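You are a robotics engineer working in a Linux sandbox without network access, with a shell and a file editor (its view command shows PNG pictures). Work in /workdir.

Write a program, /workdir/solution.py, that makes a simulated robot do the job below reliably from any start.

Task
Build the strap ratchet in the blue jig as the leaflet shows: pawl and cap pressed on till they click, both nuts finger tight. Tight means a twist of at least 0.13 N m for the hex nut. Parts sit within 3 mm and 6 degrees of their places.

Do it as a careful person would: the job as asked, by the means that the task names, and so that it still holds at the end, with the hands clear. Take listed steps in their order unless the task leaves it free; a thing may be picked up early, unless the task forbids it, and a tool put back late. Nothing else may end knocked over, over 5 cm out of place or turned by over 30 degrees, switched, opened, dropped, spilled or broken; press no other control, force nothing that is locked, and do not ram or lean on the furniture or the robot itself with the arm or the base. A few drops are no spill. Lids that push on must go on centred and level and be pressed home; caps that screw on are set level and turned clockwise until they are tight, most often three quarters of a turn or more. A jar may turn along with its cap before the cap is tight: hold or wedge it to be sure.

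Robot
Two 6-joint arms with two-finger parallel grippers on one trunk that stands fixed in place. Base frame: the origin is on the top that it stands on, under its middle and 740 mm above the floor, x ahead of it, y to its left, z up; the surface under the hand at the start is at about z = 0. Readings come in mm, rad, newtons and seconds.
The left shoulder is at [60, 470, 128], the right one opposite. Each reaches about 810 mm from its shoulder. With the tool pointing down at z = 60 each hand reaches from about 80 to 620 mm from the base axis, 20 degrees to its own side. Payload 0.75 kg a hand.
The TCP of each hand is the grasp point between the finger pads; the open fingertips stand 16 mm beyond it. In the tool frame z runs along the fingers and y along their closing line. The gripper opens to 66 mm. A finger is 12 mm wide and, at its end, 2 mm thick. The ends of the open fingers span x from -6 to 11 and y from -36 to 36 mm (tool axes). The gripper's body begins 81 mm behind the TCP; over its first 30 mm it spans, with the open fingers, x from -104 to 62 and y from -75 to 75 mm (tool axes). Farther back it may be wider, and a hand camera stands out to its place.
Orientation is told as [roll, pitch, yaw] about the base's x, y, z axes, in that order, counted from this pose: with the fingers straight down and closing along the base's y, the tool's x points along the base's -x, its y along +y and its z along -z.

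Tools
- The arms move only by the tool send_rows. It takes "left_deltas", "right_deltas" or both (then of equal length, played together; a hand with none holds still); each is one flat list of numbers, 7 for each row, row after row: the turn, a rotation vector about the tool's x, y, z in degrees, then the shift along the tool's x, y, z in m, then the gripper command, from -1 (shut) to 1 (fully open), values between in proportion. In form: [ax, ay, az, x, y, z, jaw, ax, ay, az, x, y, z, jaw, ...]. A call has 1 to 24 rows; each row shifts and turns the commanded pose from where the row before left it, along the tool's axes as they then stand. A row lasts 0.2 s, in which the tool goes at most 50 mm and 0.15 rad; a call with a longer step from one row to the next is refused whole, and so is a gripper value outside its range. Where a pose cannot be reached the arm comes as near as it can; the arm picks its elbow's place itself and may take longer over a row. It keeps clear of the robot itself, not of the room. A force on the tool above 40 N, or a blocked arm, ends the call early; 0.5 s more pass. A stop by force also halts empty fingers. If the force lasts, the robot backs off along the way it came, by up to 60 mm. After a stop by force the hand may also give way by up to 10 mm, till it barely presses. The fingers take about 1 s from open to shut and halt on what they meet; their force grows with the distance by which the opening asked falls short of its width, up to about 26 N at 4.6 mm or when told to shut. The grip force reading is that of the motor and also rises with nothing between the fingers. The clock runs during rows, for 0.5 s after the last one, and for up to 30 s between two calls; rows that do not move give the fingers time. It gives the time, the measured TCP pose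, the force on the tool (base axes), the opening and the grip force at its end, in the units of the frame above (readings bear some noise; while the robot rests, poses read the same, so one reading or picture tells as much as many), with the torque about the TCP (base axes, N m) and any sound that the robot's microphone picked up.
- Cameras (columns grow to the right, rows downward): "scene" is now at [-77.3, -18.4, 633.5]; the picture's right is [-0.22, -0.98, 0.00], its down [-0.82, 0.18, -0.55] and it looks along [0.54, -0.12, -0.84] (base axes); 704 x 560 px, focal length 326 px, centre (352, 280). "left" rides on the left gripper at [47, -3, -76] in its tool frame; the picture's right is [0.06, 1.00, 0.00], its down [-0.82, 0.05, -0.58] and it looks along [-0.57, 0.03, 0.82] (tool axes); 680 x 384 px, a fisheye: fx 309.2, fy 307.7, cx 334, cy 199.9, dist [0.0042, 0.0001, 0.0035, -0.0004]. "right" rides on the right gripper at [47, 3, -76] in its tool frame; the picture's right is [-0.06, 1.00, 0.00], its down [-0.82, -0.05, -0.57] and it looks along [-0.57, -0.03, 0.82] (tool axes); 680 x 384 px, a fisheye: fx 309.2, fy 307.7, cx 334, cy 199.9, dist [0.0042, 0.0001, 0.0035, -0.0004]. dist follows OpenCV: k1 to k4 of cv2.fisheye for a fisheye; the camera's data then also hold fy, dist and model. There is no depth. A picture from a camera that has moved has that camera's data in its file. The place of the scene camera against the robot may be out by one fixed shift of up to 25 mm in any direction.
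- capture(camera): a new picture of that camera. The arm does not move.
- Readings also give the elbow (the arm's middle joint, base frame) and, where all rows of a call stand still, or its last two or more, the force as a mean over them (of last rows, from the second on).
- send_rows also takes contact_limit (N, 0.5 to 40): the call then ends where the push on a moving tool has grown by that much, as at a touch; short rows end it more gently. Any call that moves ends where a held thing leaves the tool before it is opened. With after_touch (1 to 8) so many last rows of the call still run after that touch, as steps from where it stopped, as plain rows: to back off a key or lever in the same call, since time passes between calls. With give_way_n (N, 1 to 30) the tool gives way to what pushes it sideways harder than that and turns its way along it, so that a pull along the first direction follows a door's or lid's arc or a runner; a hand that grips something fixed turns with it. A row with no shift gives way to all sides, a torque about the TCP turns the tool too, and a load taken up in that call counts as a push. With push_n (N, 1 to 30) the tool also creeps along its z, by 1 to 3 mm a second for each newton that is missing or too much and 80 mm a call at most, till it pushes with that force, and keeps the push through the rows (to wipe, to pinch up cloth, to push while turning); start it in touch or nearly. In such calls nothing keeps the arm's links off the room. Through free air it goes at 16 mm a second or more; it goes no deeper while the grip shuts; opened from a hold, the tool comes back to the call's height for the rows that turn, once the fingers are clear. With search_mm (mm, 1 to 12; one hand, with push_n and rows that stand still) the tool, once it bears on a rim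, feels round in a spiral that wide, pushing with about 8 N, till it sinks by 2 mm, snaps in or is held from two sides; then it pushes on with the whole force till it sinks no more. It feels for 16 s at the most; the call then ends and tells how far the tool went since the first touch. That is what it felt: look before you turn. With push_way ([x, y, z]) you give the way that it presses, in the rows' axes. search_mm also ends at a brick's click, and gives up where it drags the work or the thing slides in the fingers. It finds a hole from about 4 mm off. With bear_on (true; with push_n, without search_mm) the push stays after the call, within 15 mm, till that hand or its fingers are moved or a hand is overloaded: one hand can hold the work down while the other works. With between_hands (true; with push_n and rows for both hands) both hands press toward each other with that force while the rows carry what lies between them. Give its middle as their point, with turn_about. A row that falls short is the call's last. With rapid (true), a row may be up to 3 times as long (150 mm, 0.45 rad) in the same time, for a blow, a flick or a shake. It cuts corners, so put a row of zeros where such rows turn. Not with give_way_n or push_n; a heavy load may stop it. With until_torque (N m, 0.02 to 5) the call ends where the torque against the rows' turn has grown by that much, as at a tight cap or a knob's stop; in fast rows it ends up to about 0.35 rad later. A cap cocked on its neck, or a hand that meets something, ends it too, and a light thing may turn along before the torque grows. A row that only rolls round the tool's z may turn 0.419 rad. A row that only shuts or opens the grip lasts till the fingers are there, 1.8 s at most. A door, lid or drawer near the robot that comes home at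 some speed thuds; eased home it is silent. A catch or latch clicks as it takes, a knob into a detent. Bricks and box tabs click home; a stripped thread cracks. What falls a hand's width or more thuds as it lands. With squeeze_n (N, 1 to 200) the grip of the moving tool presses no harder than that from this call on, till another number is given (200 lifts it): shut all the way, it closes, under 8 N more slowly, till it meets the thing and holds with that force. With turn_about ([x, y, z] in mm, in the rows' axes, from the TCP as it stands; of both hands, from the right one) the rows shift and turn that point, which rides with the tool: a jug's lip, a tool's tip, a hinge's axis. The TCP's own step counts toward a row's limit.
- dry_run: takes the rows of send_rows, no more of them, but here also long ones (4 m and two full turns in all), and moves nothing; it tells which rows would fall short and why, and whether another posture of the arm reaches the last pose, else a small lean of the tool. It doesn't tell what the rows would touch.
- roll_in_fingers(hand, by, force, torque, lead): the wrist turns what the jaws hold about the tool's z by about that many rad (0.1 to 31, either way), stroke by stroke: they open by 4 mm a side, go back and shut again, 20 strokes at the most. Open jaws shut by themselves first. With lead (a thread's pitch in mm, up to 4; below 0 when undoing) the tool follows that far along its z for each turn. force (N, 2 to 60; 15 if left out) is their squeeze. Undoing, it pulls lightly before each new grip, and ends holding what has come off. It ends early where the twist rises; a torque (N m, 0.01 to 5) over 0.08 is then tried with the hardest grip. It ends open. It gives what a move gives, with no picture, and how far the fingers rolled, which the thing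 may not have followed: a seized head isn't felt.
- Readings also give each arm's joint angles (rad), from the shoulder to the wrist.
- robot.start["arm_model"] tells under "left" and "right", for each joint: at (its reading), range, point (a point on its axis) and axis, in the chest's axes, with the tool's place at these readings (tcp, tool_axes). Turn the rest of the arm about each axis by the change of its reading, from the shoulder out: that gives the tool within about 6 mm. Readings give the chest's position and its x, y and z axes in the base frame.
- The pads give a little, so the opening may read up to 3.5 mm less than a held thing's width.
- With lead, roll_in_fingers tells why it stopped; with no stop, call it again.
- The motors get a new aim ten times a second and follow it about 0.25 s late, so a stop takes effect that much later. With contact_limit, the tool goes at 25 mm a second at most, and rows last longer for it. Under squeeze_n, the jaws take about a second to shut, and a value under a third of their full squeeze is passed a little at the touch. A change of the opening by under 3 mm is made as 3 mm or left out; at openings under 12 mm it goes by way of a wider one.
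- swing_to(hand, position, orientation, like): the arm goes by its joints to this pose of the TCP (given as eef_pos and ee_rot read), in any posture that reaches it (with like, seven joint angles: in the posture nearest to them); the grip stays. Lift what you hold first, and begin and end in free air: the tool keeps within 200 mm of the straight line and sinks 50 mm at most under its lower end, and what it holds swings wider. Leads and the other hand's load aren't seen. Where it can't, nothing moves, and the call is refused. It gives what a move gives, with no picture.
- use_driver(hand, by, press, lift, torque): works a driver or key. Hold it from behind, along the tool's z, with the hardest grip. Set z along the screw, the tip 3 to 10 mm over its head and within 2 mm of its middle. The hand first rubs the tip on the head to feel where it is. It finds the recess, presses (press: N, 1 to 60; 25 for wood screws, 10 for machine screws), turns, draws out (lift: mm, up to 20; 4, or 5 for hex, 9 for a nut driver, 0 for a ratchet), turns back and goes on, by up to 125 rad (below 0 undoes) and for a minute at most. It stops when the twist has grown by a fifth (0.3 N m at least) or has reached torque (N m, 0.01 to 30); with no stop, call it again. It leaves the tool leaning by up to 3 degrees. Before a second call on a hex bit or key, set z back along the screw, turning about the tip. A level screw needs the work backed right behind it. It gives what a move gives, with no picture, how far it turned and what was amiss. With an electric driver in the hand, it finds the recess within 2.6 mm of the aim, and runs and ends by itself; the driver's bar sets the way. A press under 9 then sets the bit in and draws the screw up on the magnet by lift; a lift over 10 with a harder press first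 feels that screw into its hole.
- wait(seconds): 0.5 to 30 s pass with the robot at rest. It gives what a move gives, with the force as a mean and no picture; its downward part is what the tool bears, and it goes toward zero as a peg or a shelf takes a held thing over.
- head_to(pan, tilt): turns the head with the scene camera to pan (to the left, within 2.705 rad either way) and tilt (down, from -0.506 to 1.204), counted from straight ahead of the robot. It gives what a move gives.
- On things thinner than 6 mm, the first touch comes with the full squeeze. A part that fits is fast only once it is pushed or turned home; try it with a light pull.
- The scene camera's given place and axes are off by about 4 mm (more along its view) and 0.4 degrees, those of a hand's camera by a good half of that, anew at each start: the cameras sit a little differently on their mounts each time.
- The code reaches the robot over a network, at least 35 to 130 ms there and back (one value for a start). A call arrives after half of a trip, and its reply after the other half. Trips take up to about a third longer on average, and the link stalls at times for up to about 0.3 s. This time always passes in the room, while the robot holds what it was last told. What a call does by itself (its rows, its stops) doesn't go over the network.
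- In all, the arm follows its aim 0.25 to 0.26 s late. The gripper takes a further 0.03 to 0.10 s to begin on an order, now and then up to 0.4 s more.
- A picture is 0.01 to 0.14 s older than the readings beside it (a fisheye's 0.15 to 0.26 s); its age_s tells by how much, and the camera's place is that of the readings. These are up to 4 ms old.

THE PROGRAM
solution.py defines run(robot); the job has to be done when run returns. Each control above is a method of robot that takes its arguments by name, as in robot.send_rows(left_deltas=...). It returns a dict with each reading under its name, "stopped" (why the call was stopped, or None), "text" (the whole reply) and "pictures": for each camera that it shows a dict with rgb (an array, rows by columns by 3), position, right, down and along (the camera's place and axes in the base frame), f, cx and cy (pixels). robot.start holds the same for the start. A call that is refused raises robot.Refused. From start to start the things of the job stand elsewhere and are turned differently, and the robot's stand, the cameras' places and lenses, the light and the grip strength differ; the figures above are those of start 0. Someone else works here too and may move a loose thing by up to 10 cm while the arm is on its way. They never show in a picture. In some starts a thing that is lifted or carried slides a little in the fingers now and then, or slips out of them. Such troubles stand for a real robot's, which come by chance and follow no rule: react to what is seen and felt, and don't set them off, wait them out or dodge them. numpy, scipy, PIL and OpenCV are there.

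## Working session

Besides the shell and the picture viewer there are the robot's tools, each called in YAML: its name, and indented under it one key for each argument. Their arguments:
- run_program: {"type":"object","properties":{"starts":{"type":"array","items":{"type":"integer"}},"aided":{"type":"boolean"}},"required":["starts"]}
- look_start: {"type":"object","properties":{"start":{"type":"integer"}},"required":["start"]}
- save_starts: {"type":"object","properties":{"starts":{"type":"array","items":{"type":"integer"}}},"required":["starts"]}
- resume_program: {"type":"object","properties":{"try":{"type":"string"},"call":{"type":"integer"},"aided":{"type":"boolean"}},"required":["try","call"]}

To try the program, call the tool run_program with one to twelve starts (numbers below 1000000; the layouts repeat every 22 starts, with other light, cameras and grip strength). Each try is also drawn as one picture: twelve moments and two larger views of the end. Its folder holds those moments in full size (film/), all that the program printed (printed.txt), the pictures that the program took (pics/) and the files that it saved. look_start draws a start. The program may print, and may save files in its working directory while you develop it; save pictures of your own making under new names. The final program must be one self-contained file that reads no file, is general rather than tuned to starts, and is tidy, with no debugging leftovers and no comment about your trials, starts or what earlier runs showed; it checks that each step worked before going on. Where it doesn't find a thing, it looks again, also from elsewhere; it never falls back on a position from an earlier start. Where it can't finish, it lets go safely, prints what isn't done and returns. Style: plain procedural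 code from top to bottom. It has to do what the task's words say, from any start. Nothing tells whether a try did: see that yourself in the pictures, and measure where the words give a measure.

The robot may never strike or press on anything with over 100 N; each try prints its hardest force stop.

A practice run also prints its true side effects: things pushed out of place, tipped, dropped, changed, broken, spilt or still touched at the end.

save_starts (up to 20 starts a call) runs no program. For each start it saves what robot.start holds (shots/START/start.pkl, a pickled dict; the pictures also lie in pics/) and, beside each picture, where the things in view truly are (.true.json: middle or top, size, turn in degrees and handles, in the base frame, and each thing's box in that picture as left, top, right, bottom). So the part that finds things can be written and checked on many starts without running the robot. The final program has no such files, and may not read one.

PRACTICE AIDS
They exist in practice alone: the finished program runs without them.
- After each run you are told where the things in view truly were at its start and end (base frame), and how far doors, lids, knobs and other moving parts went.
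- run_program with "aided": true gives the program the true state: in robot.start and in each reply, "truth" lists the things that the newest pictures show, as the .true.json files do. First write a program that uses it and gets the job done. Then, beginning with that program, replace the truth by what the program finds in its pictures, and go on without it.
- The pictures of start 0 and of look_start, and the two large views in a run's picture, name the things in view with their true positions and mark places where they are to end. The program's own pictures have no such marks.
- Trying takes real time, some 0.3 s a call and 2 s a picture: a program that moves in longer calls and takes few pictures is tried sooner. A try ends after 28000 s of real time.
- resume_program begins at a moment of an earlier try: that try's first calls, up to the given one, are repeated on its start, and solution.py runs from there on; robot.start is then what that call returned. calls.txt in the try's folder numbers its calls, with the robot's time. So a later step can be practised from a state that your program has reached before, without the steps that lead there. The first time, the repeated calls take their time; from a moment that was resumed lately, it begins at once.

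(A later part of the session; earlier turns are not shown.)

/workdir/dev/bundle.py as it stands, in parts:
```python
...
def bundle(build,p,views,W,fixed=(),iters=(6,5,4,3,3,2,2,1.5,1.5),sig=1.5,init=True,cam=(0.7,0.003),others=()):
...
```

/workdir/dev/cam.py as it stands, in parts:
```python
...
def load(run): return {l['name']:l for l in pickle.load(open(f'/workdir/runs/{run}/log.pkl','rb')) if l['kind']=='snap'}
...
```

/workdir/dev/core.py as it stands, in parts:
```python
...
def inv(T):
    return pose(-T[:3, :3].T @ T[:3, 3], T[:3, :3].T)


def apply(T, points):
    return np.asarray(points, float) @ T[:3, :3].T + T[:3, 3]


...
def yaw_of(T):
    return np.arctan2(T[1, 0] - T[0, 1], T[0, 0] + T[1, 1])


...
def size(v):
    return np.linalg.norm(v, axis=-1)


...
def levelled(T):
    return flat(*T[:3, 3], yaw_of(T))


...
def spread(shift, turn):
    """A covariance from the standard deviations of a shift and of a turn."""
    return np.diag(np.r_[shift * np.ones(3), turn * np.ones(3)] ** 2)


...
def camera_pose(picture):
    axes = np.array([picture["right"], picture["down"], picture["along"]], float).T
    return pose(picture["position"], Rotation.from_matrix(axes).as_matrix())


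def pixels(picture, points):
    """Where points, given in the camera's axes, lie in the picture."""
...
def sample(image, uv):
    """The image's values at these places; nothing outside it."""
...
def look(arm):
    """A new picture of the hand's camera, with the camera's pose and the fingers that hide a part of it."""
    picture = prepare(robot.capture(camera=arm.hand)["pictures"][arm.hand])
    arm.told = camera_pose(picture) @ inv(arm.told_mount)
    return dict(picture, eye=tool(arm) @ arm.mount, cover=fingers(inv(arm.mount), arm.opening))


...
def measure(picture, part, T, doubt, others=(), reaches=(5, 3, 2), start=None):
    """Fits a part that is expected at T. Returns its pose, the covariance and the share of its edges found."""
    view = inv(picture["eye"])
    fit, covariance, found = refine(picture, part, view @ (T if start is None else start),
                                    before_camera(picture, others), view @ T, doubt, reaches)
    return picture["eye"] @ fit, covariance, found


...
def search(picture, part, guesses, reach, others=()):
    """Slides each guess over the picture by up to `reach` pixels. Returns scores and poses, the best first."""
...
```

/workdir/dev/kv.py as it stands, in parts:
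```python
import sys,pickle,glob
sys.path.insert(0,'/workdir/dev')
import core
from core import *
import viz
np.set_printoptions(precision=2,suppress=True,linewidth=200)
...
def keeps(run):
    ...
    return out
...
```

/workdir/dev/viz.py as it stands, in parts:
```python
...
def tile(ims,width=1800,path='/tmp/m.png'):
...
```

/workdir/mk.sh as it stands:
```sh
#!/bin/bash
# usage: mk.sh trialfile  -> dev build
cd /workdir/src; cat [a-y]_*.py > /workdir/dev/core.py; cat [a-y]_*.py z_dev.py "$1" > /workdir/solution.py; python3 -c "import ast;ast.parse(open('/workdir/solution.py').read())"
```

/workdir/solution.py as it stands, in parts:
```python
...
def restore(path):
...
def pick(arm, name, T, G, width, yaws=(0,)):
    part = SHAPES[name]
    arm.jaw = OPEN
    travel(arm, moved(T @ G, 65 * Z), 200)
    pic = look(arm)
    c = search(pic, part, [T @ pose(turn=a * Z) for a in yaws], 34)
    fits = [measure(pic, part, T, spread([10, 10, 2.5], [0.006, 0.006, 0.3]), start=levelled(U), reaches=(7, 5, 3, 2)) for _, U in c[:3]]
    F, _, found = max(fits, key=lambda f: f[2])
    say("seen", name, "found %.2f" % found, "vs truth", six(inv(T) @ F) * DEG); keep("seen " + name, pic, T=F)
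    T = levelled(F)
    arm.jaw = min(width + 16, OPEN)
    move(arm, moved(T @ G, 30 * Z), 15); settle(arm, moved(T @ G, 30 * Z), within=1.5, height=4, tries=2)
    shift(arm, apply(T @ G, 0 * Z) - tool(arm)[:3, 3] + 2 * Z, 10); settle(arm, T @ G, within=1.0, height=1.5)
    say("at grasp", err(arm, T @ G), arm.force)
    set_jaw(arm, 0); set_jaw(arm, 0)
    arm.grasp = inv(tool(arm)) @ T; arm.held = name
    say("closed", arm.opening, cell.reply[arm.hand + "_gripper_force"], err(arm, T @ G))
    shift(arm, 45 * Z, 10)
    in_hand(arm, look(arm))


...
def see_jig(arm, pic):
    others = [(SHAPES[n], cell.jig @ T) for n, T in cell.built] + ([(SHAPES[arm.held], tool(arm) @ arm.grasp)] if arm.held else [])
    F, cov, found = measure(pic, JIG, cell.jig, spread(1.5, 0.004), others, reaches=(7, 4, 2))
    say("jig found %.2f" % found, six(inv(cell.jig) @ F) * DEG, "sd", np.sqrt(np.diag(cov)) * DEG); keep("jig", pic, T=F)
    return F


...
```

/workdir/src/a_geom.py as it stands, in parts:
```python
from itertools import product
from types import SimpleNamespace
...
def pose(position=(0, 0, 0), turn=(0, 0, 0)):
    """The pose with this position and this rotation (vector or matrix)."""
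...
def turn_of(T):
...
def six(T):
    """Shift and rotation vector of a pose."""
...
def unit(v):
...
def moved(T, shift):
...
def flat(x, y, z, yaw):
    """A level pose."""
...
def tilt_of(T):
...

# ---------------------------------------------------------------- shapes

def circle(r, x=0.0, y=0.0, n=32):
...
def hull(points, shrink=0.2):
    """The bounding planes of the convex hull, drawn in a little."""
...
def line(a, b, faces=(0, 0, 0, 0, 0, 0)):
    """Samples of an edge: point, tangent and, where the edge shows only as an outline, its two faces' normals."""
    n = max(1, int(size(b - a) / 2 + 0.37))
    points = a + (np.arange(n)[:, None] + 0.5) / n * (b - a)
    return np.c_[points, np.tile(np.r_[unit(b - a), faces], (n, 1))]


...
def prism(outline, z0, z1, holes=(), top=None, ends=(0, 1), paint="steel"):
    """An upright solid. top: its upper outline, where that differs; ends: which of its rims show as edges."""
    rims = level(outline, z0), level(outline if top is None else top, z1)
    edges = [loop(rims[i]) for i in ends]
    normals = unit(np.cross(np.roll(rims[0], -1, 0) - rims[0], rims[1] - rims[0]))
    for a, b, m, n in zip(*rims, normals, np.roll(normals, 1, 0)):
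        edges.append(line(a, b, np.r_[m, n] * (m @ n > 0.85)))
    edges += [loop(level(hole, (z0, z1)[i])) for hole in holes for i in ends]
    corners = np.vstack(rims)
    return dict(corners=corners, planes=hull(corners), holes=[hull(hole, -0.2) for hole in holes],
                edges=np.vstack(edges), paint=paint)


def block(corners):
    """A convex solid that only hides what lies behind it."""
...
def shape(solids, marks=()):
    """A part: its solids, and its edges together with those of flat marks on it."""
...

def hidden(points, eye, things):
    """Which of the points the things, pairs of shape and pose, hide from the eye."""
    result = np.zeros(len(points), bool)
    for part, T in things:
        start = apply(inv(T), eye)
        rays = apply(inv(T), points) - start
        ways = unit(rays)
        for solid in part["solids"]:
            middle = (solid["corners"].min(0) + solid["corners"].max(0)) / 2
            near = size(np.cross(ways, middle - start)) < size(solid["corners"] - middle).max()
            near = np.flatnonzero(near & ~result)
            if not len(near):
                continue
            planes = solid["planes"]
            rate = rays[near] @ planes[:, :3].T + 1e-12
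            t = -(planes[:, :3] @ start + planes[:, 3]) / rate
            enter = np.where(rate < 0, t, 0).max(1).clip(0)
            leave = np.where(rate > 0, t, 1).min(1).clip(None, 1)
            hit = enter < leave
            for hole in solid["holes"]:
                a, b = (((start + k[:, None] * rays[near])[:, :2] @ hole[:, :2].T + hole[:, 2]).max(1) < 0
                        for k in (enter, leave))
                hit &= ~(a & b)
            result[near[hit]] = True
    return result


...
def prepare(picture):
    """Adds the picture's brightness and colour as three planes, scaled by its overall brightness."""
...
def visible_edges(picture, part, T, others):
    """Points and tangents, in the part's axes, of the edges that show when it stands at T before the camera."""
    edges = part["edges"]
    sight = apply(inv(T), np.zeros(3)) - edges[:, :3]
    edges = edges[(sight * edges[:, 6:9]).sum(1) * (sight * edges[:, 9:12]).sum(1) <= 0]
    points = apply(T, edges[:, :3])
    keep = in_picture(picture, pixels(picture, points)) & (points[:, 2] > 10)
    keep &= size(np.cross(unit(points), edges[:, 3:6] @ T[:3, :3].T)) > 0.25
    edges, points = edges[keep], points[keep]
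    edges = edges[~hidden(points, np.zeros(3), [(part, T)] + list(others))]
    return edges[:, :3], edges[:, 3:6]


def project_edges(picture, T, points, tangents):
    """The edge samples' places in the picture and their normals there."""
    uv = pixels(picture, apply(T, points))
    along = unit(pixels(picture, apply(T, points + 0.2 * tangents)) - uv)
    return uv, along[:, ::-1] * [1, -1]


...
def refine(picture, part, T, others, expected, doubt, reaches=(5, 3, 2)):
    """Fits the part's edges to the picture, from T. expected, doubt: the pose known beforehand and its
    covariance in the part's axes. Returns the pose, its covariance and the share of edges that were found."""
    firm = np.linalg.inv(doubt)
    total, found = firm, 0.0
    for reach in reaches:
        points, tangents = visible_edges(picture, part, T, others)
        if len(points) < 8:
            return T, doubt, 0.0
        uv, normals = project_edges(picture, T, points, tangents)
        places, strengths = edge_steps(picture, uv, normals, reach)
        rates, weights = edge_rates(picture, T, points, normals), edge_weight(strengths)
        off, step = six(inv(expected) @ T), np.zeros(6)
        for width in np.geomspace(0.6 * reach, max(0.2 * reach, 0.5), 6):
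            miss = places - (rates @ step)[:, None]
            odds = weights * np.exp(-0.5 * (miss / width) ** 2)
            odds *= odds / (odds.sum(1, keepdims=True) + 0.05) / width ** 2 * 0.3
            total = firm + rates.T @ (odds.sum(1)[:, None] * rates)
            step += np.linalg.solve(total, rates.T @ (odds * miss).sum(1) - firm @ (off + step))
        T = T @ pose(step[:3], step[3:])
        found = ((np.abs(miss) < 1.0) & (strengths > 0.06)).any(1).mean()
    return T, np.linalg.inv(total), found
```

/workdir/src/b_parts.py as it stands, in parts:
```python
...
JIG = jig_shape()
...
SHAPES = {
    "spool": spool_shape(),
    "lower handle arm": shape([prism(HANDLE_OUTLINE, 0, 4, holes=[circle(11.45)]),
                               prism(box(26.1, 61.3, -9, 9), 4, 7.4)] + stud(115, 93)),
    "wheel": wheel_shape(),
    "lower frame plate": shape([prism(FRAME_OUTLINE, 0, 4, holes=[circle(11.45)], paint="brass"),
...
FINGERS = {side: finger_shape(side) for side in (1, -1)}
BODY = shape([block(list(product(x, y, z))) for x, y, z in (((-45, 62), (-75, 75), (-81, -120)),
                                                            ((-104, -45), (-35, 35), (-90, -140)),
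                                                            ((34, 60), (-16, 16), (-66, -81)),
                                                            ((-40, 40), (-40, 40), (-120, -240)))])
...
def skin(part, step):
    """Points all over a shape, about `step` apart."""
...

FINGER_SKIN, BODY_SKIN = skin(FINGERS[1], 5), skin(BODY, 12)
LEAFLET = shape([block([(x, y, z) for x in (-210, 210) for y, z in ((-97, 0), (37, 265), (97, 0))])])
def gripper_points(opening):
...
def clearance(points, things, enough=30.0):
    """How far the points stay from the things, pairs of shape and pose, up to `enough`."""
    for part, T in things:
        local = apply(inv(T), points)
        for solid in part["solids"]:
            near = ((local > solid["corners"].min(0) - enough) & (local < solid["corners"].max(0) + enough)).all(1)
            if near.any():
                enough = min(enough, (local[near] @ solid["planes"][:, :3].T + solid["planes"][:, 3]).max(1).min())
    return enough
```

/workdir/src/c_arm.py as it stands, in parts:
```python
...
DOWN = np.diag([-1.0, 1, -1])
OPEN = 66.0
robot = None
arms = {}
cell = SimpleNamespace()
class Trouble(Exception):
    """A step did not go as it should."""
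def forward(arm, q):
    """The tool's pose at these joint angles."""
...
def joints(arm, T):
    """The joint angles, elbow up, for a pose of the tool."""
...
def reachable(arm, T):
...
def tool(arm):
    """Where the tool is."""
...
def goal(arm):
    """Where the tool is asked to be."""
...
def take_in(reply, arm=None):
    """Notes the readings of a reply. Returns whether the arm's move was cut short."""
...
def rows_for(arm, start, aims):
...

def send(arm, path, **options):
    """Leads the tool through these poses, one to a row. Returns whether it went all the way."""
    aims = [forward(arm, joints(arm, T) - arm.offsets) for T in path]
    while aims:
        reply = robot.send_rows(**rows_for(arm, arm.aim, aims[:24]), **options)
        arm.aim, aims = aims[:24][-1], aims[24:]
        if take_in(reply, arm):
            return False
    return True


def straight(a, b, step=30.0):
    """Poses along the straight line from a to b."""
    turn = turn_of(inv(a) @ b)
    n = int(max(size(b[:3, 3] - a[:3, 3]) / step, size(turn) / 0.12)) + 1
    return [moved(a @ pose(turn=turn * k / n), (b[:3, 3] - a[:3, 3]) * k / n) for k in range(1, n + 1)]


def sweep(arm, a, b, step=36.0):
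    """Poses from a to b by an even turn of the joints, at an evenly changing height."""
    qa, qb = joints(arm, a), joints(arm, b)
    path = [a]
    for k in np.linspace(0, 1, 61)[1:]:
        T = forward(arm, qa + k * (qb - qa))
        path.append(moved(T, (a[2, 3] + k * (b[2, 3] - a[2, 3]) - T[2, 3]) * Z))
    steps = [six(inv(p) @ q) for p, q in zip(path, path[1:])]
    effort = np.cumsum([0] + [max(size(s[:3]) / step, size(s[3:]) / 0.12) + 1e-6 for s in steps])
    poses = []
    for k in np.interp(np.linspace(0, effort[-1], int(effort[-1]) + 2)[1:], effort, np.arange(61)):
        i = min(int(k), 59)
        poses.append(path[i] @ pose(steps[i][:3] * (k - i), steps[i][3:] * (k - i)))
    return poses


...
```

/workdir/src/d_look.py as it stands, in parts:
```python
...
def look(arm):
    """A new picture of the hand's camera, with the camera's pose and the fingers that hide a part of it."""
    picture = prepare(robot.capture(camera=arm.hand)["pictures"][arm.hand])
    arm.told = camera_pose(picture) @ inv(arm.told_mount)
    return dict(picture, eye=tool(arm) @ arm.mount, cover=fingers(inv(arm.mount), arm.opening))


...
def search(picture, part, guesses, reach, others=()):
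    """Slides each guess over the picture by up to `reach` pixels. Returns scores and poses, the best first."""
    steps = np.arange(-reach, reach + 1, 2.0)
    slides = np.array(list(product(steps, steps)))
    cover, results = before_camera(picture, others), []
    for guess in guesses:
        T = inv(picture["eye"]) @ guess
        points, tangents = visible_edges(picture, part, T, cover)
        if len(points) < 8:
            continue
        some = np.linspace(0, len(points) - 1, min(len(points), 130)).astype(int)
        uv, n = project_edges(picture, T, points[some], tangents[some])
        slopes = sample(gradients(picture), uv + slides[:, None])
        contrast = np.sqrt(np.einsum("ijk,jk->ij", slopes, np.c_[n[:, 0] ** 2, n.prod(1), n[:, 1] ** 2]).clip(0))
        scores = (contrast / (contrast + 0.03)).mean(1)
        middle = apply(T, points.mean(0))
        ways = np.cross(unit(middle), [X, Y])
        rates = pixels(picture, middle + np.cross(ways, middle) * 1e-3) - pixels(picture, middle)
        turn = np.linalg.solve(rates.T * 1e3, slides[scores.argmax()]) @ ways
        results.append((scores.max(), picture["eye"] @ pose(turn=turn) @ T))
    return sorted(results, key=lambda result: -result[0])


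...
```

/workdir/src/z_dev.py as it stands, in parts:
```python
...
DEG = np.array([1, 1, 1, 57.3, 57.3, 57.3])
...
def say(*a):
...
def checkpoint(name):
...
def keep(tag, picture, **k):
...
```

```bash
cd /workdir/dev && cat > s6.py <<'EOF'
from kv import *
import json
SH={'L':np.array([60,470]),'R':np.array([60,-470])}
for s in range(22):
    th=json.load(open(f'/workdir/shots/{s}/pics/000_scene.true.json'))['things']
    for c in('left','right'):
        for t in json.load(open(f'/workdir/shots/{s}/pics/000_{c}.true.json'))['things']:
            if not any(t['name']==u['name'] and t['centre']==u['centre'] for u in th): th.append(t)
    p=pickle.load(open(f'/workdir/shots/{s}/start.pkl','rb'))['pictures']['scene']
    xs, ys = np.arange(100, 520, 2.), np.arange(-400, 400, 2.)
    P = np.stack(np.meshgrid(xs, ys, [12.], indexing="ij"), -1)[:, :, 0]
    im = sample(p["rgb"], pixels(p, apply(inv(camera_pose(p)), P))).astype(float)
    m = ((im[..., 2] > 1.3 * im[..., 0]) & (im[..., 2] > im[..., 1] * 1.1) & (im[..., 1] > im[..., 0] * 1.1)).astype("uint8")
    n, l, st, ce = cv2.connectedComponentsWithStats(m); k = 1 + np.argmax(st[1:, 4])
    c = np.array(cv2.minAreaRect(P[l == k][:, :2].astype("f"))[0])+[0,7]
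    d=lambda x:'%d/%d'%tuple(size(np.array(x[:2])-S) for S in SH.values())
    o=f"{s:2d} jig {c.round()} F {d(c+[0,100])} S {d(c)} H {d(c-[0,115])} |"
    for n,a in(('lower handle arm','LHA'),('upper handle arm','UHA'),('leaflet','leaf')):
        for t in th:
            if t['name']==n: o+=f" {a} {t['centre'][0]:.0f},{t['centre'][1]:.0f},{t['yaw']:.0f}"
    o+=' |'
    for t in th:
        if t['name'].split()[-1] in('spool','sleeve','grip','pawl','cap','nut','wheel'):
            r=size(np.array(t['centre'][:2])-SH['R']); l=size(np.array(t['centre'][:2])-SH['L'])
            if min(r,l)>520 or r<200 or l<r: o+=f" {t['name'].split()[-1]} {d(t['centre'])}"
    print(o)
EOF
python3 s6.py
```

```text
 0 jig [241. -87.] F 491/515 S 585/423 H 695/323 | LHA 314,179,-99 UHA 92,213,-99 leaf 519,-18,-88 |
 1 jig [286.  91.] F 358/698 S 440/604 H 542/500 | LHA 430,396,-84 UHA 206,372,-84 | sleeve 671/558 cap 748/525 nut 470/508 nut 378/590
 2 jig [359.  51.] F 437/689 S 514/600 H 612/504 | LHA 467,323,-98 UHA 244,353,-98 leaf 645,117,-93 | spool 804/552 sleeve 484/546 grip 725/568 pawl 677/545
 3 jig [357.  91.] F 407/724 S 481/634 H 576/535 | LHA 425,333,-104 UHA 206,387,-104 leaf 663,12,-90 | spool 474/476 sleeve 585/587 pawl 406/595 nut 564/711
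 4 jig [364. -12.] F 488/635 S 569/549 H 669/458 | LHA 422,349,-70 UHA 210,273,-70 leaf 642,75,-86 | spool 870/158 cap 724/561
 5 jig [344. 117.] F 380/743 S 452/652 H 547/550 | LHA 436,432,-67 UHA 229,343,-67 leaf 652,38,-92 | spool 420/543 sleeve 424/598 grip 682/586 cap 612/614 nut 461/547 nut 876/606
 6 jig [354.  -4.] F 475/637 S 557/550 H 658/457 | LHA 425,354,-64 UHA 222,257,-64 leaf 633,-22,-91 | spool 575/655 sleeve 503/523 grip 672/548 cap 930/554 nut 742/538
 7 jig [331. 116.] F 371/737 S 445/645 H 541/543 | LHA 436,339,-96 UHA 212,364,-96 leaf 617,171,-86 | grip 811/559 pawl 410/620 cap 488/522
 8 jig [ 365. -112.] F 570/550 S 657/470 H 760/389 | LHA 400,207,-94 UHA 176,224,-94 leaf 632,-63,-87 | pawl 743/197 nut 681/572
 9 jig [327.   6.] F 451/634 S 535/545 H 637/449 | LHA 422,292,-70 UHA 210,216,-70 leaf 627,-16,-86 | grip 813/141 cap 951/166 nut 413/556
10 jig [312. -35.] F 476/591 S 564/502 H 669/407 | LHA 361,281,-76 UHA 142,228,-76 leaf 591,-139,-96 | sleeve 820/136 nut 663/536
11 jig [359.  -8.] F 481/636 S 563/550 H 664/458 | LHA 423,243,-98 UHA 200,274,-98 leaf 646,54,-96 | spool 805/139 sleeve 724/539 grip 653/585 pawl 914/553 cap 943/172
12 jig [330.  39.] F 427/666 S 508/576 H 609/477 | LHA 463,367,-69 UHA 253,287,-69 leaf 659,93,-89 | sleeve 637/614 pawl 746/556 nut 680/562
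13 jig [337.  41.] F 430/670 S 510/581 H 610/483 | LHA 464,324,-85 UHA 239,306,-85 leaf 627,72,-89 | pawl 501/508 cap 817/138 nut 842/557 nut 600/641
14 jig [319. 105.] F 370/722 S 447/630 H 545/527 | LHA 479,387,-85 UHA 255,366,-85 leaf 666,199,-90 | sleeve 351/648 grip 754/586 cap 883/598 nut 416/569
15 jig [286. -34.] F 462/581 S 552/491 H 658/392 | LHA 366,273,-89 UHA 141,269,-89 leaf 569,45,-89 | spool 763/177 sleeve 604/551
16 jig [283. -39.] F 465/575 S 555/485 H 662/386 | LHA 292,292,-68 UHA 83,209,-68 leaf 599,-141,-89 | spool 752/189 sleeve 869/173
17 jig [351.  -5.] F 474/635 S 557/548 H 657/455 | LHA 404,322,-81 UHA 182,289,-81 leaf 630,-64,-90 | spool 637/570 sleeve 478/543 grip 873/138 cap 801/187 nut 605/617
18 jig [350. -85.] F 539/564 S 625/481 H 729/395 | LHA 348,158,-116 UHA 146,257,-116 leaf 656,-145,-93 | grip 1114/522 nut 766/542
19 jig [335. 116.] F 374/739 S 448/647 H 543/545 | LHA 460,362,-109 UHA 247,434,-109 leaf 657,95,-87 | sleeve 480/534 pawl 585/703 cap 447/531
20 jig [352.  19.] F 456/657 S 537/569 H 636/474 | LHA 457,336,-82 UHA 234,305,-82 leaf 660,83,-91 | sleeve 545/685 grip 778/562 pawl 643/602 nut 903/568
21 jig [357. 109.] F 395/741 S 467/650 H 561/551 | LHA 443,325,-97 UHA 220,353,-97 leaf 650,189,-87 | sleeve 566/652 grip 958/594 cap 839/159 nut 646/645 nut 483/529
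```

```bash
cd /workdir && python3 - <<'EOF'
s=open('src/a_geom.py').read()
s=s.replace('''    """Samples of an edge: point, tangent and, where the edge shows only as an outline, its two faces' normals."""
    n = max(1, int(size(b - a) / 2 + 0.37))
    points = a + (np.arange(n)[:, None] + 0.5) / n * (b - a)
    return np.c_[points, np.tile(np.r_[unit(b - a), faces], (n, 1))]''','''    """Samples of an edge: point, step along it and, where it shows only as an outline, its two faces' normals."""
    n = max(1, int(size(b - a) / 2 + 0.37))
    points = a + (np.arange(n)[:, None] + 0.5) / n * (b - a)
    return np.c_[points, np.tile(np.r_[(b - a) / n, faces], (n, 1))]''')
s=s.replace('''    return dict(corners=corners, planes=hull(corners), holes=[hull(hole, -0.2) for hole in holes],
                edges=np.vstack(edges), paint=paint)''','''    holes = [np.insert(hull(hole, -0.2), 2, 0, axis=1) for hole in holes]
    return dict(corners=corners, planes=hull(corners), holes=holes, edges=np.vstack(edges), paint=paint)''')
s=s.replace('''def hidden(points, eye, things):''','''def joined(things):
    """One shape from several things, pairs of shape and pose."""
    solids, edges = [], []
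    for part, T in things:
        solids += [dict(solid, corners=apply(T, solid["corners"]), planes=solid["planes"] @ inv(T),
                        holes=[hole @ inv(T) for hole in solid["holes"]]) for solid in part["solids"]]
        ways = part["edges"][:, 3:].reshape(-1, 3, 3) @ T[:3, :3].T
        edges.append(np.c_[apply(T, part["edges"][:, :3]), ways.reshape(-1, 9)])
    return dict(solids=solids, edges=np.vstack(edges), corners=np.vstack([solid["corners"] for solid in solids]))


def hidden(points, eye, things):''')
s=s.replace('''[:, :2] @ hole[:, :2].T + hole[:, 2]).max(1) < 0
                        for k in (enter, leave))''',''' @ hole[:, :3].T + hole[:, 3]).max(1) < 0
                        for k in (enter, leave))''')
s=s.replace('''size(np.cross(unit(points), edges[:, 3:6] @ T[:3, :3].T)) > 0.25''','''size(np.cross(unit(points), unit(edges[:, 3:6]) @ T[:3, :3].T)) > 0.25''')
s=s.replace('''    """The edge samples' places in the picture and their normals there."""
    uv = pixels(picture, apply(T, points))
    along = unit(pixels(picture, apply(T, points + 0.2 * tangents)) - uv)
    return uv, along[:, ::-1] * [1, -1]''','''    """The edge samples' places in the picture, their normals there and their weights by length."""
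    uv = pixels(picture, apply(T, points))
    along = pixels(picture, apply(T, points + 0.1 * tangents)) - uv
    return uv, unit(along)[:, ::-1] * [1, -1], np.minimum(size(along) * 10 / 3.5, 1.2)''')
s=s.replace('''        uv, normals = project_edges(picture, T, points, tangents)
        places''','''        uv, normals, lengths = project_edges(picture, T, points, tangents)
        places''')
s=s.replace('''odds *= odds / (odds.sum(1, keepdims=True) + 0.05) / width ** 2 * 0.3''','''odds *= odds / (odds.sum(1, keepdims=True) + 0.05) * lengths[:, None] / width ** 2 * 0.4''')
s=s.replace('''found = ((np.abs(miss) < 1.0) & (strengths > 0.06)).any(1).mean()''','''found = ((np.abs(miss) < 1.0) & (strengths > 0.06)).any(1) @ lengths / lengths.sum()''')
s=s.replace('''# ---------------------------------------------------------------- shapes
''','''def restate(covariance, T):
    """A covariance in the axes of a frame that stands at T, told in the axes in which T is given."""
    R = T[:3, :3]
    carry = np.block([[R, np.cross(T[:3, 3], R.T).T], [np.zeros((3, 3)), R]])
    return carry @ covariance @ carry.T


# ---------------------------------------------------------------- shapes
''')
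open('src/a_geom.py','w').write(s)

s=open('src/d_look.py').read()
s=s.replace('uv, n = project_edges(picture, T, points[some], tangents[some])','uv, n, lengths = project_edges(picture, T, points[some], tangents[some])')
s=s.replace('scores = (contrast / (contrast + 0.03)).mean(1)','scores = contrast / (contrast + 0.03) @ lengths / lengths.sum()')
s=s.replace('''    picture = prepare(robot.capture(camera=arm.hand)["pictures"][arm.hand])
''','''    time.sleep(0.3)
    picture = prepare(robot.capture(camera=arm.hand)["pictures"][arm.hand])
''')
open('src/d_look.py','w').write(s)
s=open('src/a_geom.py').read()
s=s.replace('from itertools import product','import time\nfrom itertools import product')
open('src/a_geom.py','w').write(s)

s=open('src/b_parts.py').read()
s=s.replace('skin(FINGERS[1], 5), skin(BODY, 12)','skin(FINGERS[1], 6), skin(BODY, 16)')
s=s.replace('''    for part, T in things:
        local = apply(inv(T), points)
        for solid in part["solids"]:''','''    for part, T in things:
        local = apply(inv(T), points)
        local = local[((local > part["corners"].min(0) - enough) & (local < part["corners"].max(0) + enough)).all(1)]
        for solid in part["solids"] if len(local) else ():''')
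open('src/b_parts.py','w').write(s)

s=open('src/c_arm.py').read()
a=s.index('def send(arm'); b=s.index('def straight')
s=s[:a]+'''def send(arm, path, rest=2, **options):
    """Leads the tool through these poses, one to a row, and lets it come to rest. Returns whether it got there."""
    aims = [forward(arm, joints(arm, T) - arm.offsets) for T in path + path[-1:] * rest]
    while aims:
        reply = robot.send_rows(**rows_for(arm, arm.aim, aims[:24]), **options)
        arm.aim, aims = aims[:24][-1], aims[24:]
        if take_in(reply, arm):
            return False
    return True


'''+s[b:]
a=s.index('def sweep')
s=s[:a]+'''def thinned(path, step):
    """The poses, one to a row, that follow a path."""
    steps = [six(inv(p) @ q) for p, q in zip(path, path[1:])]
    effort = np.cumsum([0] + [max(size(s[:3]) / step, size(s[3:]) / 0.12) + 1e-6 for s in steps])
    poses = []
    for k in np.interp(np.linspace(0, effort[-1], int(effort[-1]) + 2)[1:], effort, np.arange(len(path))):
        i = min(int(k), len(steps) - 1)
        poses.append(path[i] @ pose(steps[i][:3] * (k - i), steps[i][3:] * (k - i)))
    return poses


def move(arm, T, step=30.0, **options):
    return send(arm, straight(goal(arm), T, step), **options)


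def shift(arm, by, step=30.0, **options):
    return move(arm, moved(goal(arm), by), step, **options)


def set_jaw(arm, opening, **options):
    arm.jaw = float(np.clip(opening, 0, OPEN))
    send(arm, [goal(arm)], **options)


def raised(arm, T, height):
    """The pose above T at this height, drawn in toward the shoulder as far as the arm needs."""
    T = moved(T, max(height - T[2, 3], 0) * Z)
    inward = unit((arm.shoulder - T[:3, 3]) * [1, 1, 0])
    while joints(arm, T)[2] < 0.25:
        T = moved(T, 2 * inward)
    return T


def way(arm, a, b, height):
    """The poses up from a, across at this height by an even turn of the joints, and down to b."""
    up, down = ([raised(arm, T, z) for z in np.linspace(T[2, 3], max(height, T[2, 3]), 12)] for T in (a, b))
    ends, across = [np.r_[joints(arm, T), T[2, 3]] for T in (up[-1], down[-1])], []
    for *q, z in np.linspace(*ends, 40):
        T = forward(arm, q)
        across.append(raised(arm, moved(T, (z - T[2, 3]) * Z), 0))
    return thinned([a] + up, 25) + thinned(across, 36) + thinned(down[::-1] + [b], 16)


def travel(arm, T, height=180.0):
    """Goes up, across with the hand and what it holds above this height, and down to T."""
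    if arm.held:
        height = max(height, 135 + max(U[2, 3] - apply(U @ arm.grasp, arm.held.shape["corners"])[:, 2].min()
                                       for U in (goal(arm), T)))
    if not send(arm, way(arm, goal(arm), T, height)):
        raise Trouble(f"the {arm.hand} arm was stopped on its way")


def park(arm):
    turn = Rotation.from_euler("z", arm.side * 0.45).as_matrix() @ DOWN
    travel(arm, pose(arm.shoulder * [1, 1, 0] + (230, arm.side * 110, 260), turn))


def steer(arm, T, point, **options):
    """One move toward T against the play of the joints. `point`, in the tool's axes, matters most."""
    q = joints(arm, tool(arm))
    need, pull = joints(arm, T) - q, joints(arm, goal(arm)) - q
    if abs(need[0]) < 0.0025:
        need[0] = 0
    place = apply(forward(arm, q + need), point)
    rates = np.array([apply(forward(arm, q + need + 1e-3 * e), point) - place for e in np.eye(6)[3:5]]) * 1e3
    need[3:5] += np.linalg.lstsq(rates.T[:2], (apply(T, point) - place)[:2], rcond=0.2)[0]
    for joint, play in ((0, 0.003), (3, 0.004), (4, 0.004), (5, 0.003)):
        if abs(need[joint]) > 0.0015:
            pull[joint] = np.sign(need[joint]) * max(pull[joint] * np.sign(need[joint]), play)
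    return move(arm, forward(arm, q + pull + need), 6, **options)


def settle(arm, T, point=np.zeros(3), within=0.6, tries=4):
    """Steers sideways till `point`, in the tool's axes, is over the place where it would be with the tool at T."""
    for _ in range(tries):
        miss = apply(T, point) - apply(tool(arm), point)
        if size(miss[:2]) < within and size(turn_of(inv(T) @ tool(arm))) < 0.015:
            return True
        steer(arm, moved(T, (-miss[2] - 0.5) * Z), point)
    return False
'''
open('src/c_arm.py','w').write(s)
EOF
cat > src/f_plan.py <<'EOF'


# ---------------------------------------------------------------- choosing a grasp

ANY_TURN = np.arange(24) * np.pi / 12
HALF_TURNS = (0, np.pi)

# Per part: the point between the pads, the height of the fingertips, the width there and the tool's turns on the part.
GRASPS = {
    "spool": ((0, 0, 84), 70, 22, [a for a in ANY_TURN if abs(np.sin(a)) < 0.8]),
    "lower handle arm": ((115, 0, 78), 63, 12, [a for a in ANY_TURN if np.cos(a) < 0.3]),
    "wheel": ((0, 0, 2), -3.5, 49, [a + np.pi / 14 for a in np.arange(14) * np.pi / 7]),
    "lower frame plate": ((24, 0, 46), 34, 34, HALF_TURNS),
    "grip": ((0, 0, 56), 43, 28, ANY_TURN),
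    "sleeve": ((0, 0, 41), 28, 19, ANY_TURN),
    "upper frame plate": ((46, 0, 2), -4, 37, HALF_TURNS),
    "upper handle arm": ((52, 0, 2), -4, 36, HALF_TURNS),
    "cap": ((0, 0, 7), 2.5, 31, ANY_TURN),
    "pawl": ((0, 0, 7), 2.5, 18, [a + b - 0.35 for a in HALF_TURNS for b in (0, 0.3, -0.3, 0.6, -0.6)]),
    "nut": ((0, 0, 7), 2.5, 19, np.arange(6) * np.pi / 3),
}
PAD_X, TIP_Z = 3.8, 15.8


def grasp_pose(point, tips, turn, lean):
    """The tool's pose that has the point between the pads and the lowest corner of the fingertips at this height."""
    G = pose(point, turn * Z) @ pose(turn=-lean * Y) @ pose(turn=DOWN)
    depth = TIP_Z - (point[2] - tips - 5.2 * abs(np.sin(lean))) / np.cos(lean)
    return G @ pose((-PAD_X, 0, -depth))


def strain(arm, T):
    """How ill a pose suits the arm."""
    q = joints(arm, T)
    if not reachable(arm, T):
        return np.inf
    return 4 * max(0.85 - q[2], 0) ** 2 + 0.5 * q[3] ** 2 + 0.03 * q[5] ** 2 + max(abs(q[5]) - 2.4, 0)


def obstacles(without=None):
    return cell.furniture + [(cell.assembly, cell.jig)] + [(p.shape, p.pose) for p in cell.loose if p is not without]


def room(T, opening, things, rise=60):
    """How far the gripper stays from the things on its way straight down to T."""
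    points = apply(T, gripper_points(opening))
    return clearance(np.vstack([points + z * Z for z in np.linspace(0, rise, 4)]), things, 12)


def plan(part, places, rise, leans, hands):
    """The best way to take the part to one of the places from `rise` above: arm, grasp and place, or None."""
    point, tips, width, turns = GRASPS[part.name]
    tips, options = max(tips, 0.5 - part.pose[2, 3]), []
    for arm, turn, lean in product(hands, turns, leans):
        G = grasp_pose(point, tips, turn, lean)
        cost = strain(arm, part.pose @ G) + strain(arm, moved(part.pose @ G, 35 * Z)) + 2.5 * abs(lean)
        if cost < np.inf:
            options += [(cost + strain(arm, P @ G) + strain(arm, moved(P @ G, rise * Z)), arm, G, P) for P in places]
    things, best, rooms = obstacles(part), (np.inf, None), {}
    for cost, arm, G, P in sorted(options, key=lambda option: option[0]):
        if cost >= best[0]:
            break
        if id(G) not in rooms:
            rooms[id(G)] = room(part.pose @ G, min(width + 14, OPEN), things)
        gap = rooms[id(G)]
        if gap > 1:
            gap = min(gap, 3 + room(P @ G, min(width + 8, OPEN), things, rise))
        if gap > 1 and cost + 6 / gap - 0.5 < best[0]:
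            best = (cost + 6 / gap - 0.5, (arm, G, P))
    return best[1]
EOF
cat > trials/lib.py <<'EOF'


FULL = {"spool": "slotted spool", "wheel": "toothed wheel", "grip": "handle grip", "sleeve": "spacer sleeve", "cap": "spool cap", "pawl": "locking pawl", "nut": "hex nut"}
NAMES = [("spool", 0), ("sleeve", 0), ("grip", 0), ("pawl", 0), ("cap", 0), ("nut", 0), ("nut", 1), ("wheel", 0), ("wheel", 1), ("lower handle arm", 0), ("lower frame plate", 0), ("upper frame plate", 0), ("upper handle arm", 0)]


def truth_pose(name, k=0):
    t = [t for t in cell.truth if t["name"] == FULL.get(name, name)][k]
    yaw = np.radians(t["yaw"]) + np.pi * ("frame" in name) + np.pi / 6 * (name == "nut")
    c = SHAPES[name]["corners"]; mid = (c.min(0) + c.max(0)) / 2
    return flat(*t["centre"], yaw) @ pose(-mid)


def err(arm, T, p=np.zeros(3)):
    return np.r_[apply(tool(arm), p) - apply(T, p), turn_of(tool(arm) @ inv(T)) * 57.3]


def truth_things(start):
    import json
    cell.truth = json.load(open(f"/workdir/shots/{start}/pics/000_scene.true.json"))["things"]
    t = [t for t in cell.truth if t["name"] == "leaflet"][0]
    cell.loose = [SimpleNamespace(name=n, shape=SHAPES[n], pose=truth_pose(n, k)) for n, k in NAMES]
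    cell.furniture = [(LEAFLET, flat(*t["centre"][:2], 0, np.radians(t["yaw"])))]
    cell.built = []; cell.assembly = JIG
EOF
cat > /tmp/t.py <<'EOF'
EOF
cat trials/lib.py > /tmp/t.py; ./mk.sh /tmp/t.py; cd dev; sed -i 's/uv,n=project_edges/uv,n,_=project_edges/' bundle.py; sed -i 's/^from a_geom import \*/from core import */' viz.py; rm a_geom.py; cat > s7.py <<'EOF'
import sys; sys.path.insert(0,'/workdir')
import solution as S
from solution import *
S.robot=SimpleNamespace(n=0,clock=0)
restore("/workdir/runs/009_start17/ck_cal.pkl"); truth_things(17)
print(len(gripper_points(20)))
for n,k,place,turns,rise in (("spool",0,(0,0,14,0),HALF_TURNS,35),("lower handle arm",0,(0,0,24,0),(0,),110),("wheel",0,(0,0,28,0),HALF_TURNS,105),("lower frame plate",0,(0,0,32,np.pi),(0,),100),("grip",0,(115,0,28,0),ANY_TURN,110),("sleeve",0,(-100,0,36,0),ANY_TURN,95),("upper frame plate",0,(0,0,90,np.pi),(0,),45),("wheel",1,(0,0,94,0),HALF_TURNS,40),("upper handle arm",0,(0,0,98,0),(0,),40),("cap",0,(0,0,102,0),ANY_TURN,30),("pawl",0,(-54.5,4.3,94,0),(0,),35),("nut",0,(-100,0,94,0),ANY_TURN,35),("nut",0,(115,0,102,0),ANY_TURN,35)):
    part=[p for p in cell.loose if p.name==n][k]; t=time.time()
    r=plan(part,[cell.jig@flat(*place)@pose(turn=a*Z) for a in turns],rise,(0,) if n=='nut' else (0,.17,-.17,.35,-.35,.52,-.52),arms.values())
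    if r: arm,G,P=r; print(n,arm.hand,'tilt %.0f'%(180-57.3*tilt_of(G)),joints(arm,part.pose@G),joints(arm,moved(P@G,rise*Z)),'%.1fs'%(time.time()-t))
    else: print(n,None,'%.1fs'%(time.time()-t))
EOF
python3 s7.py
```

```text
2529
spool right tilt 10 [ 0.86  0.91  0.76 -0.03  1.3   0.2 ] [ 1.    0.83  0.75  0.05  1.41 -0.31] 0.1s
lower handle arm None 0.1s
wheel right tilt 10 [ 0.65  0.34  1.89  0.06  0.74 -0.29] [ 1.03  0.81  0.73 -0.02  1.43  0.13] 0.1s
lower frame plate left tilt 10 [-0.53  0.19  1.94 -0.17  0.91  0.98] [-0.96  0.74  0.74 -0.1   1.52  0.61] 0.0s
grip right tilt -0 [ 0.56 -0.39  2.49  0.    1.04  0.09] [0.89 0.57 0.96 0.   1.61 0.1 ] 0.9s
sleeve left tilt -0 [-1.14  0.73  1.22  0.    1.19 -0.09] [-0.9   0.6   0.99  0.    1.56 -0.12] 1.4s
upper frame plate left tilt 10 [-0.65  0.06  2.25 -0.18  0.72  0.9 ] [-0.93  0.66  0.99 -0.1   1.36  0.65] 0.0s
wheel right tilt 10 [ 0.37  0.21  2.08  0.13  0.72 -0.62] [ 1.03  0.81  0.73 -0.02  1.43  0.13] 0.1s
upper handle arm left tilt 20 [-0.78 -0.21  2.53 -0.39  0.57  0.93] [-1.    0.89  0.62 -0.19  1.34  0.59] 0.0s
cap right tilt 10 [ 0.9  -0.19  2.54  0.01  0.62 -0.06] [ 1.02  0.81  0.72  0.    1.44 -0.03] 1.0s
pawl right tilt 20 [ 0.32  0.78  1.27 -0.38  0.97  1.31] [ 0.98  1.01  0.4   0.26  1.5  -0.83] 0.1s
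nut None 0.0s
nut right tilt -0 [0.79 0.23 2.07 0.   0.85 0.19] [0.89 0.57 1.1  0.   1.47 0.1 ] 0.0s
```

```bash
cd /workdir && cat >> trials/lib.py <<'EOF'


def held_pose(arm):
    return tool(arm) @ arm.grasp


def see_part(picture, part, reach=30):
    others = [(p.shape, p.pose) for p in cell.loose if p is not part]
    fits = [measure(picture, part.shape, part.pose, spread([8, 8, 1.5], [0.005, 0.005, 0.3]), others, (7, 5, 3, 2), levelled(T))
            for _, T in search(picture, part.shape, [part.pose @ pose(turn=a * Z) for a in (0, -0.06, 0.06)], reach, others)[:2]]
    T, _, found = max(fits, key=lambda fit: fit[2])
    say("seen", part.name, "found %.2f" % found, six(inv(part.pose) @ T) * DEG); keep("seen " + part.name, picture, T=T, name=part.name)
    part.pose = levelled(T)


def see_held(arm, picture, scale=1.0):
    doubt = restate(spread([1.5, 0.7, 1.5], [0.015, 0.04, 0.04]) * scale ** 2, inv(arm.grasp) @ pose((PAD_X, 0, 8)))
    T = held_pose(arm)
    F, cov, found = measure(picture, arm.held.shape, T, doubt, [(cell.assembly, cell.jig)], (8, 5, 3, 2))
    say("  held found %.2f" % found, six(inv(T) @ F) * DEG, "sd", np.sqrt(np.diag(cov)) * DEG, "w", arm.opening); keep("hand " + arm.held.name, picture, T=F, name=arm.held.name)
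    arm.grasp = inv(tool(arm)) @ F


def see_place(arm, picture, place, key):
    """place in the jig's axes; key: point in the jig's axes that matters"""
    F, cov, found = measure(picture, cell.assembly, cell.jig, restate(spread(1.2, 0.004), pose(key)), [(arm.held.shape, held_pose(arm))], (6, 4, 2))
    J = levelled(F); J = moved(J, apply(F, key) - apply(J, key))
    say("  jig found %.2f" % found, six(inv(cell.jig) @ J) * DEG, "sd", np.sqrt(np.diag(restate(cov, pose(-key)))) * DEG); keep("jig", picture, T=F, shape=cell.assembly)
    return J @ place


def take(arm, part, G):
    width = GRASPS[part.name][2]
    arm.jaw = OPEN
    travel(arm, raised(arm, moved(part.pose @ G, 50 * Z), 0))
    see_part(look(arm), part)
    T = part.pose @ G; p = np.array([PAD_X, 0, 10])
    arm.jaw = min(width + 14, OPEN)
    move(arm, moved(T, 28 * Z), 12)
    steer(arm, moved(T, 18 * Z), p); say("   ", err(arm, T, p))
    steer(arm, moved(T, 6 * Z), p); say("   ", err(arm, T, p))
    steer(arm, moved(T, 1 * Z), p); say("   ", err(arm, T, p))
    settle(arm, T, p, 0.8, 2)
    say("at grasp", err(arm, T, p))
    before = tool(arm)
    set_jaw(arm, 0)
    arm.grasp = inv(tool(arm)) @ part.pose; arm.held = part; cell.loose.remove(part)
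    arm.grasp = moved(arm.grasp, -apply(arm.grasp, GRASPS[part.name][0])[1] * Y)
    say("closed", arm.opening, cell.reply[arm.hand + "_gripper_force"], err(arm, T, p))
    move(arm, raised(arm, moved(goal(arm), 50 * Z), 0), 10)
    see_held(arm, look(arm))


def status(arm, target, tag):
    say(tag, six(inv(target) @ held_pose(arm)) * DEG, "pull", goal(arm)[:3, 3] - tool(arm)[:3, 3], "F", arm.force, "w", arm.opening)


def height(arm, target):
    return held_pose(arm)[2, 3] - target[2, 3]


def aim_at(arm, target, up, key=np.zeros(3)):
    steer(arm, moved(target, up * Z) @ inv(arm.grasp), apply(arm.grasp, key)); status(arm, target, "   aim %.0f" % up)


def hover(arm, place, entry, off=(0, 0, 0)):
    """entry: how far above its place the part meets its seat"""
    key = apply(place, entry * Z)
    target = cell.jig @ place
    travel(arm, raised(arm, moved(target, (entry + 22) * Z) @ inv(arm.grasp), 0))
    for ups in ((14, 9), (5, 2)):
        pic = look(arm); see_held(arm, pic, 0.6); target = moved(see_place(arm, pic, place, key), off)
        for up in ups: aim_at(arm, target, entry + up)
    for _ in range(2):
        if size((held_pose(arm) - target)[:2, 3]) > 0.5: aim_at(arm, target, height(arm, target) - 0.4)
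    return target


def sink(arm, target, to, step=3.0):
    """goes down till the height `to` or a stall"""
    short = 0
    while height(arm, target) > to and short < 6:
        h = height(arm, target); d = min(step, h - to + 1.5)
        shift(arm, -d * Z, 6); status(arm, target, "   down")
        short = max(0, short + d - (h - height(arm, target)) - 0.3)
    return short < 6


def let_go(arm, extra=10):
    part = arm.held; part.pose = levelled(held_pose(arm))
    set_jaw(arm, arm.opening + extra); arm.held = None
    say("   released", six(inv(part.pose @ inv(arm.grasp)) @ tool(arm)) * DEG)
    return part


def see_built(arm, part, place):
    """measures the part on the assembly"""
    top = max(part.shape["corners"][:, 2].max() + place[2, 3] + 25, 150)
    move(arm, raised(arm, goal(arm), top), 12); set_jaw(arm, OPEN)
    pic = look(arm)
    J, _, f0 = measure(pic, cell.assembly, cell.jig, spread(1.2, 0.004), [(part.shape, cell.jig @ place)], (6, 4, 2))
    F, cov, found = measure(pic, part.shape, J @ place, spread([0.7, 0.7, 2], [0.004, 0.004, 0.04]), [(cell.assembly, J)], (6, 4, 2))
    say("built", part.name, "found %.2f %.2f" % (f0, found), six(inv(J @ place) @ F) * DEG, "sd", np.sqrt(np.diag(cov)) * DEG); keep("built " + part.name, pic, T=F, name=part.name)
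    U = levelled(inv(J) @ F); U[2, 3] = place[2, 3]
    cell.built.append((part.shape, U)); cell.assembly = joined([(JIG, np.eye(4))] + cell.built)


LEANS = (0, .17, -.17, .35, -.35, .52, -.52)


def use(arm):
    for other in arms.values():
        if other is not arm and tool(other)[1, 3] * other.side < 560: park(other)


def relay(part, spot):
    arm, G, P = plan(part, [flat(*spot, 0, yaw_of(part.pose) + a) for a in (0, 0.3, -0.3)], 25, LEANS, arms.values())
    say("relay", part.name, arm.hand, "tilt %.0f" % (180 - 57.3 * tilt_of(G)))
    use(arm); take(arm, part, G)
    travel(arm, moved(P, 15 * Z) @ inv(arm.grasp)); aim_at(arm, P, 5); sink(arm, P, -3)
    let_go(arm); part.pose[2, 3] = 0; cell.loose.append(part)
    move(arm, raised(arm, goal(arm), 150), 12)


def fetch(name, k, place, turns, entry, leans=LEANS, spot=None):
    part = [p for p in cell.loose if p.name == name][k]
    places = [cell.jig @ place @ pose(turn=a * Z) for a in turns]
    if spot: relay(part, spot)
    arm, G, P = plan(part, places, entry + 22, leans, arms.values())
    say("=====", name, arm.hand, "tilt %.0f" % (180 - 57.3 * tilt_of(G)), joints(arm, P @ G))
    use(arm); take(arm, part, G)
    return arm, inv(cell.jig) @ P


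def fit(name, k, place, turns, entry, **kw):
    arm, place = fetch(name, k, place, turns, entry, **kw)
    target = hover(arm, place, entry); checkpoint("hover_" + name.replace(" ", "_"))
    if not sink(arm, target, entry - 6):
        keep("stall", look(arm)); cell.target = target; cell.place = place; checkpoint("stall"); raise Trouble("stalled")
    if height(arm, target) > 12:
        shift(arm, (10 - height(arm, target)) * Z, 8); status(arm, target, "   slid")
    sink(arm, target, -4)
    if height(arm, target) > 2.5:
        keep("stall", look(arm)); cell.target = target; cell.place = place; checkpoint("stall"); raise Trouble("stalled low")
    see_built(arm, let_go(arm), place); checkpoint("built_" + name.replace(" ", "_") + str(len(cell.built)))


STEPS = [
    lambda: fit("spool", 0, flat(0, 0, 14, 0), HALF_TURNS, 9.5),
    lambda: fit("lower handle arm", 0, flat(0, 0, 24, 0), (0,), 88, spot=(170, 60)),
    lambda: fit("wheel", 0, flat(0, 0, 28, 0), HALF_TURNS, 84),
    lambda: fit("lower frame plate", 0, flat(0, 0, 32, np.pi), (0,), 80),
    lambda: fit("grip", 0, moved(flat(0, 0, 4, 0), apply(cell.built[1][1], 115 * X)), ANY_TURN, 89),
    lambda: fit("sleeve", 0, moved(flat(0, 0, 4, 0), apply(cell.built[3][1], 100 * X)), ANY_TURN, 72),
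    lambda: fit("upper frame plate", 0, moved(cell.built[3][1], 58 * Z), (0,), 22),
    lambda: fit("wheel", 0, flat(*cell.built[0][1][:2, 3], 94, yaw_of(cell.built[0][1])), HALF_TURNS, 18),
    lambda: fit("upper handle arm", 0, moved(cell.built[1][1], 74 * Z), (0,), 19),
]
EOF
cat > trials/t6.py <<'EOF'


def trial():
    restore("/workdir/runs/009_start17/ck_cal.pkl"); truth_things(17)
    for step in STEPS: step()
EOF
cat trials/lib.py trials/t6.py > /tmp/t.py; ./mk.sh /tmp/t.py; cat > last.sh <<'EOF'
#!/bin/bash
cat $(ls -d /workdir/runs/* | tail -1)/log.txt | sed -E 's/ +/ /g; s/\[ /[/g'
EOF
chmod +x last.sh
```

```text
(no output)
```

resume_program:
  try: "009_start17"
  call: 30

```text
start 17: the program ran to its end; ended at 95 s after 23 calls; force stops 0; side effects: rt spool is still touched; rt spool does not stay where it was left; picture: runs/015_start17/film.png
truly, at the start (base frame, mm): slotted spool middle [438.0, -43.0, 49.0], turned -127.0 degrees; lower handle arm middle [404.0, 322.0, 67.0], turned -81.0 degrees; toothed wheel middle [350.0, -240.0, 23.0], turned -90.0 degrees; lower frame plate middle [331.0, 306.0, 59.0], turned -81.0 degrees; spacer sleeve middle [260.0, 35.0, 27.0], turned 105.0 degrees; handle grip middle [177.0, -396.0, 35.0], turned -3.0 degrees; upper frame plate middle [257.0, 295.0, 28.0], turned -81.0 degrees; toothed wheel middle [350.0, -340.0, 23.0], turned -90.0 degrees; upper handle arm middle [182.0, 289.0, 23.0], turned -81.0 degrees; locking pawl middle [563.0, -358.0, 7.0], turned 120.0 degrees; spool cap middle [176.0, -323.0, 7.0], turned -126.0 degrees; hex nut middle [265.0, -264.0, 15.0], turned -56.0 degrees; hex nut middle [451.0, 8.0, 6.0], turned 116.0 degrees; plate rest middle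 [296.0, 304.0, 11.0], turned -81.0 degrees; ratchet parts board middle [350.0, -300.0, 14.0], turned -90.0 degrees; leaflet middle [630.0, -64.0, 133.0], turned -90.0 degrees
truly, at the end (base frame, mm): slotted spool middle [350.0, 4.0, 82.0], turned -89.0 degrees; lower handle arm middle [404.0, 322.0, 67.0], turned -81.0 degrees; toothed wheel middle [350.0, -240.0, 23.0], turned -90.0 degrees; lower frame plate middle [331.0, 306.0, 59.0], turned -81.0 degrees; spacer sleeve middle [260.0, 35.0, 27.0], turned 105.0 degrees; handle grip middle [177.0, -396.0, 35.0], turned -3.0 degrees; upper frame plate middle [257.0, 295.0, 28.0], turned -81.0 degrees; toothed wheel middle [350.0, -340.0, 23.0], turned -90.0 degrees; upper handle arm middle [182.0, 289.0, 23.0], turned -81.0 degrees; spool cap middle [176.0, -323.0, 7.0], turned -126.0 degrees; hex nut middle [265.0, -264.0, 15.0], turned -56.0 degrees; hex nut middle [451.0, 8.0, 6.0], turned 116.0 degrees; leaflet middle [630.0, -64.0, 133.0], turned -90.0 degrees; plate rest middle [296.0, 304.0, 11.0], turned -81.0 degrees; ratchet parts board middle [350.0, -300.0, 14.0], turned -90.0 degrees
                                                                     ^^^^^^^^^^^^^^^^^^^^^^^^
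<run_path>.Trouble: stalled

[53 95s] end wall 30 cpu 1
```

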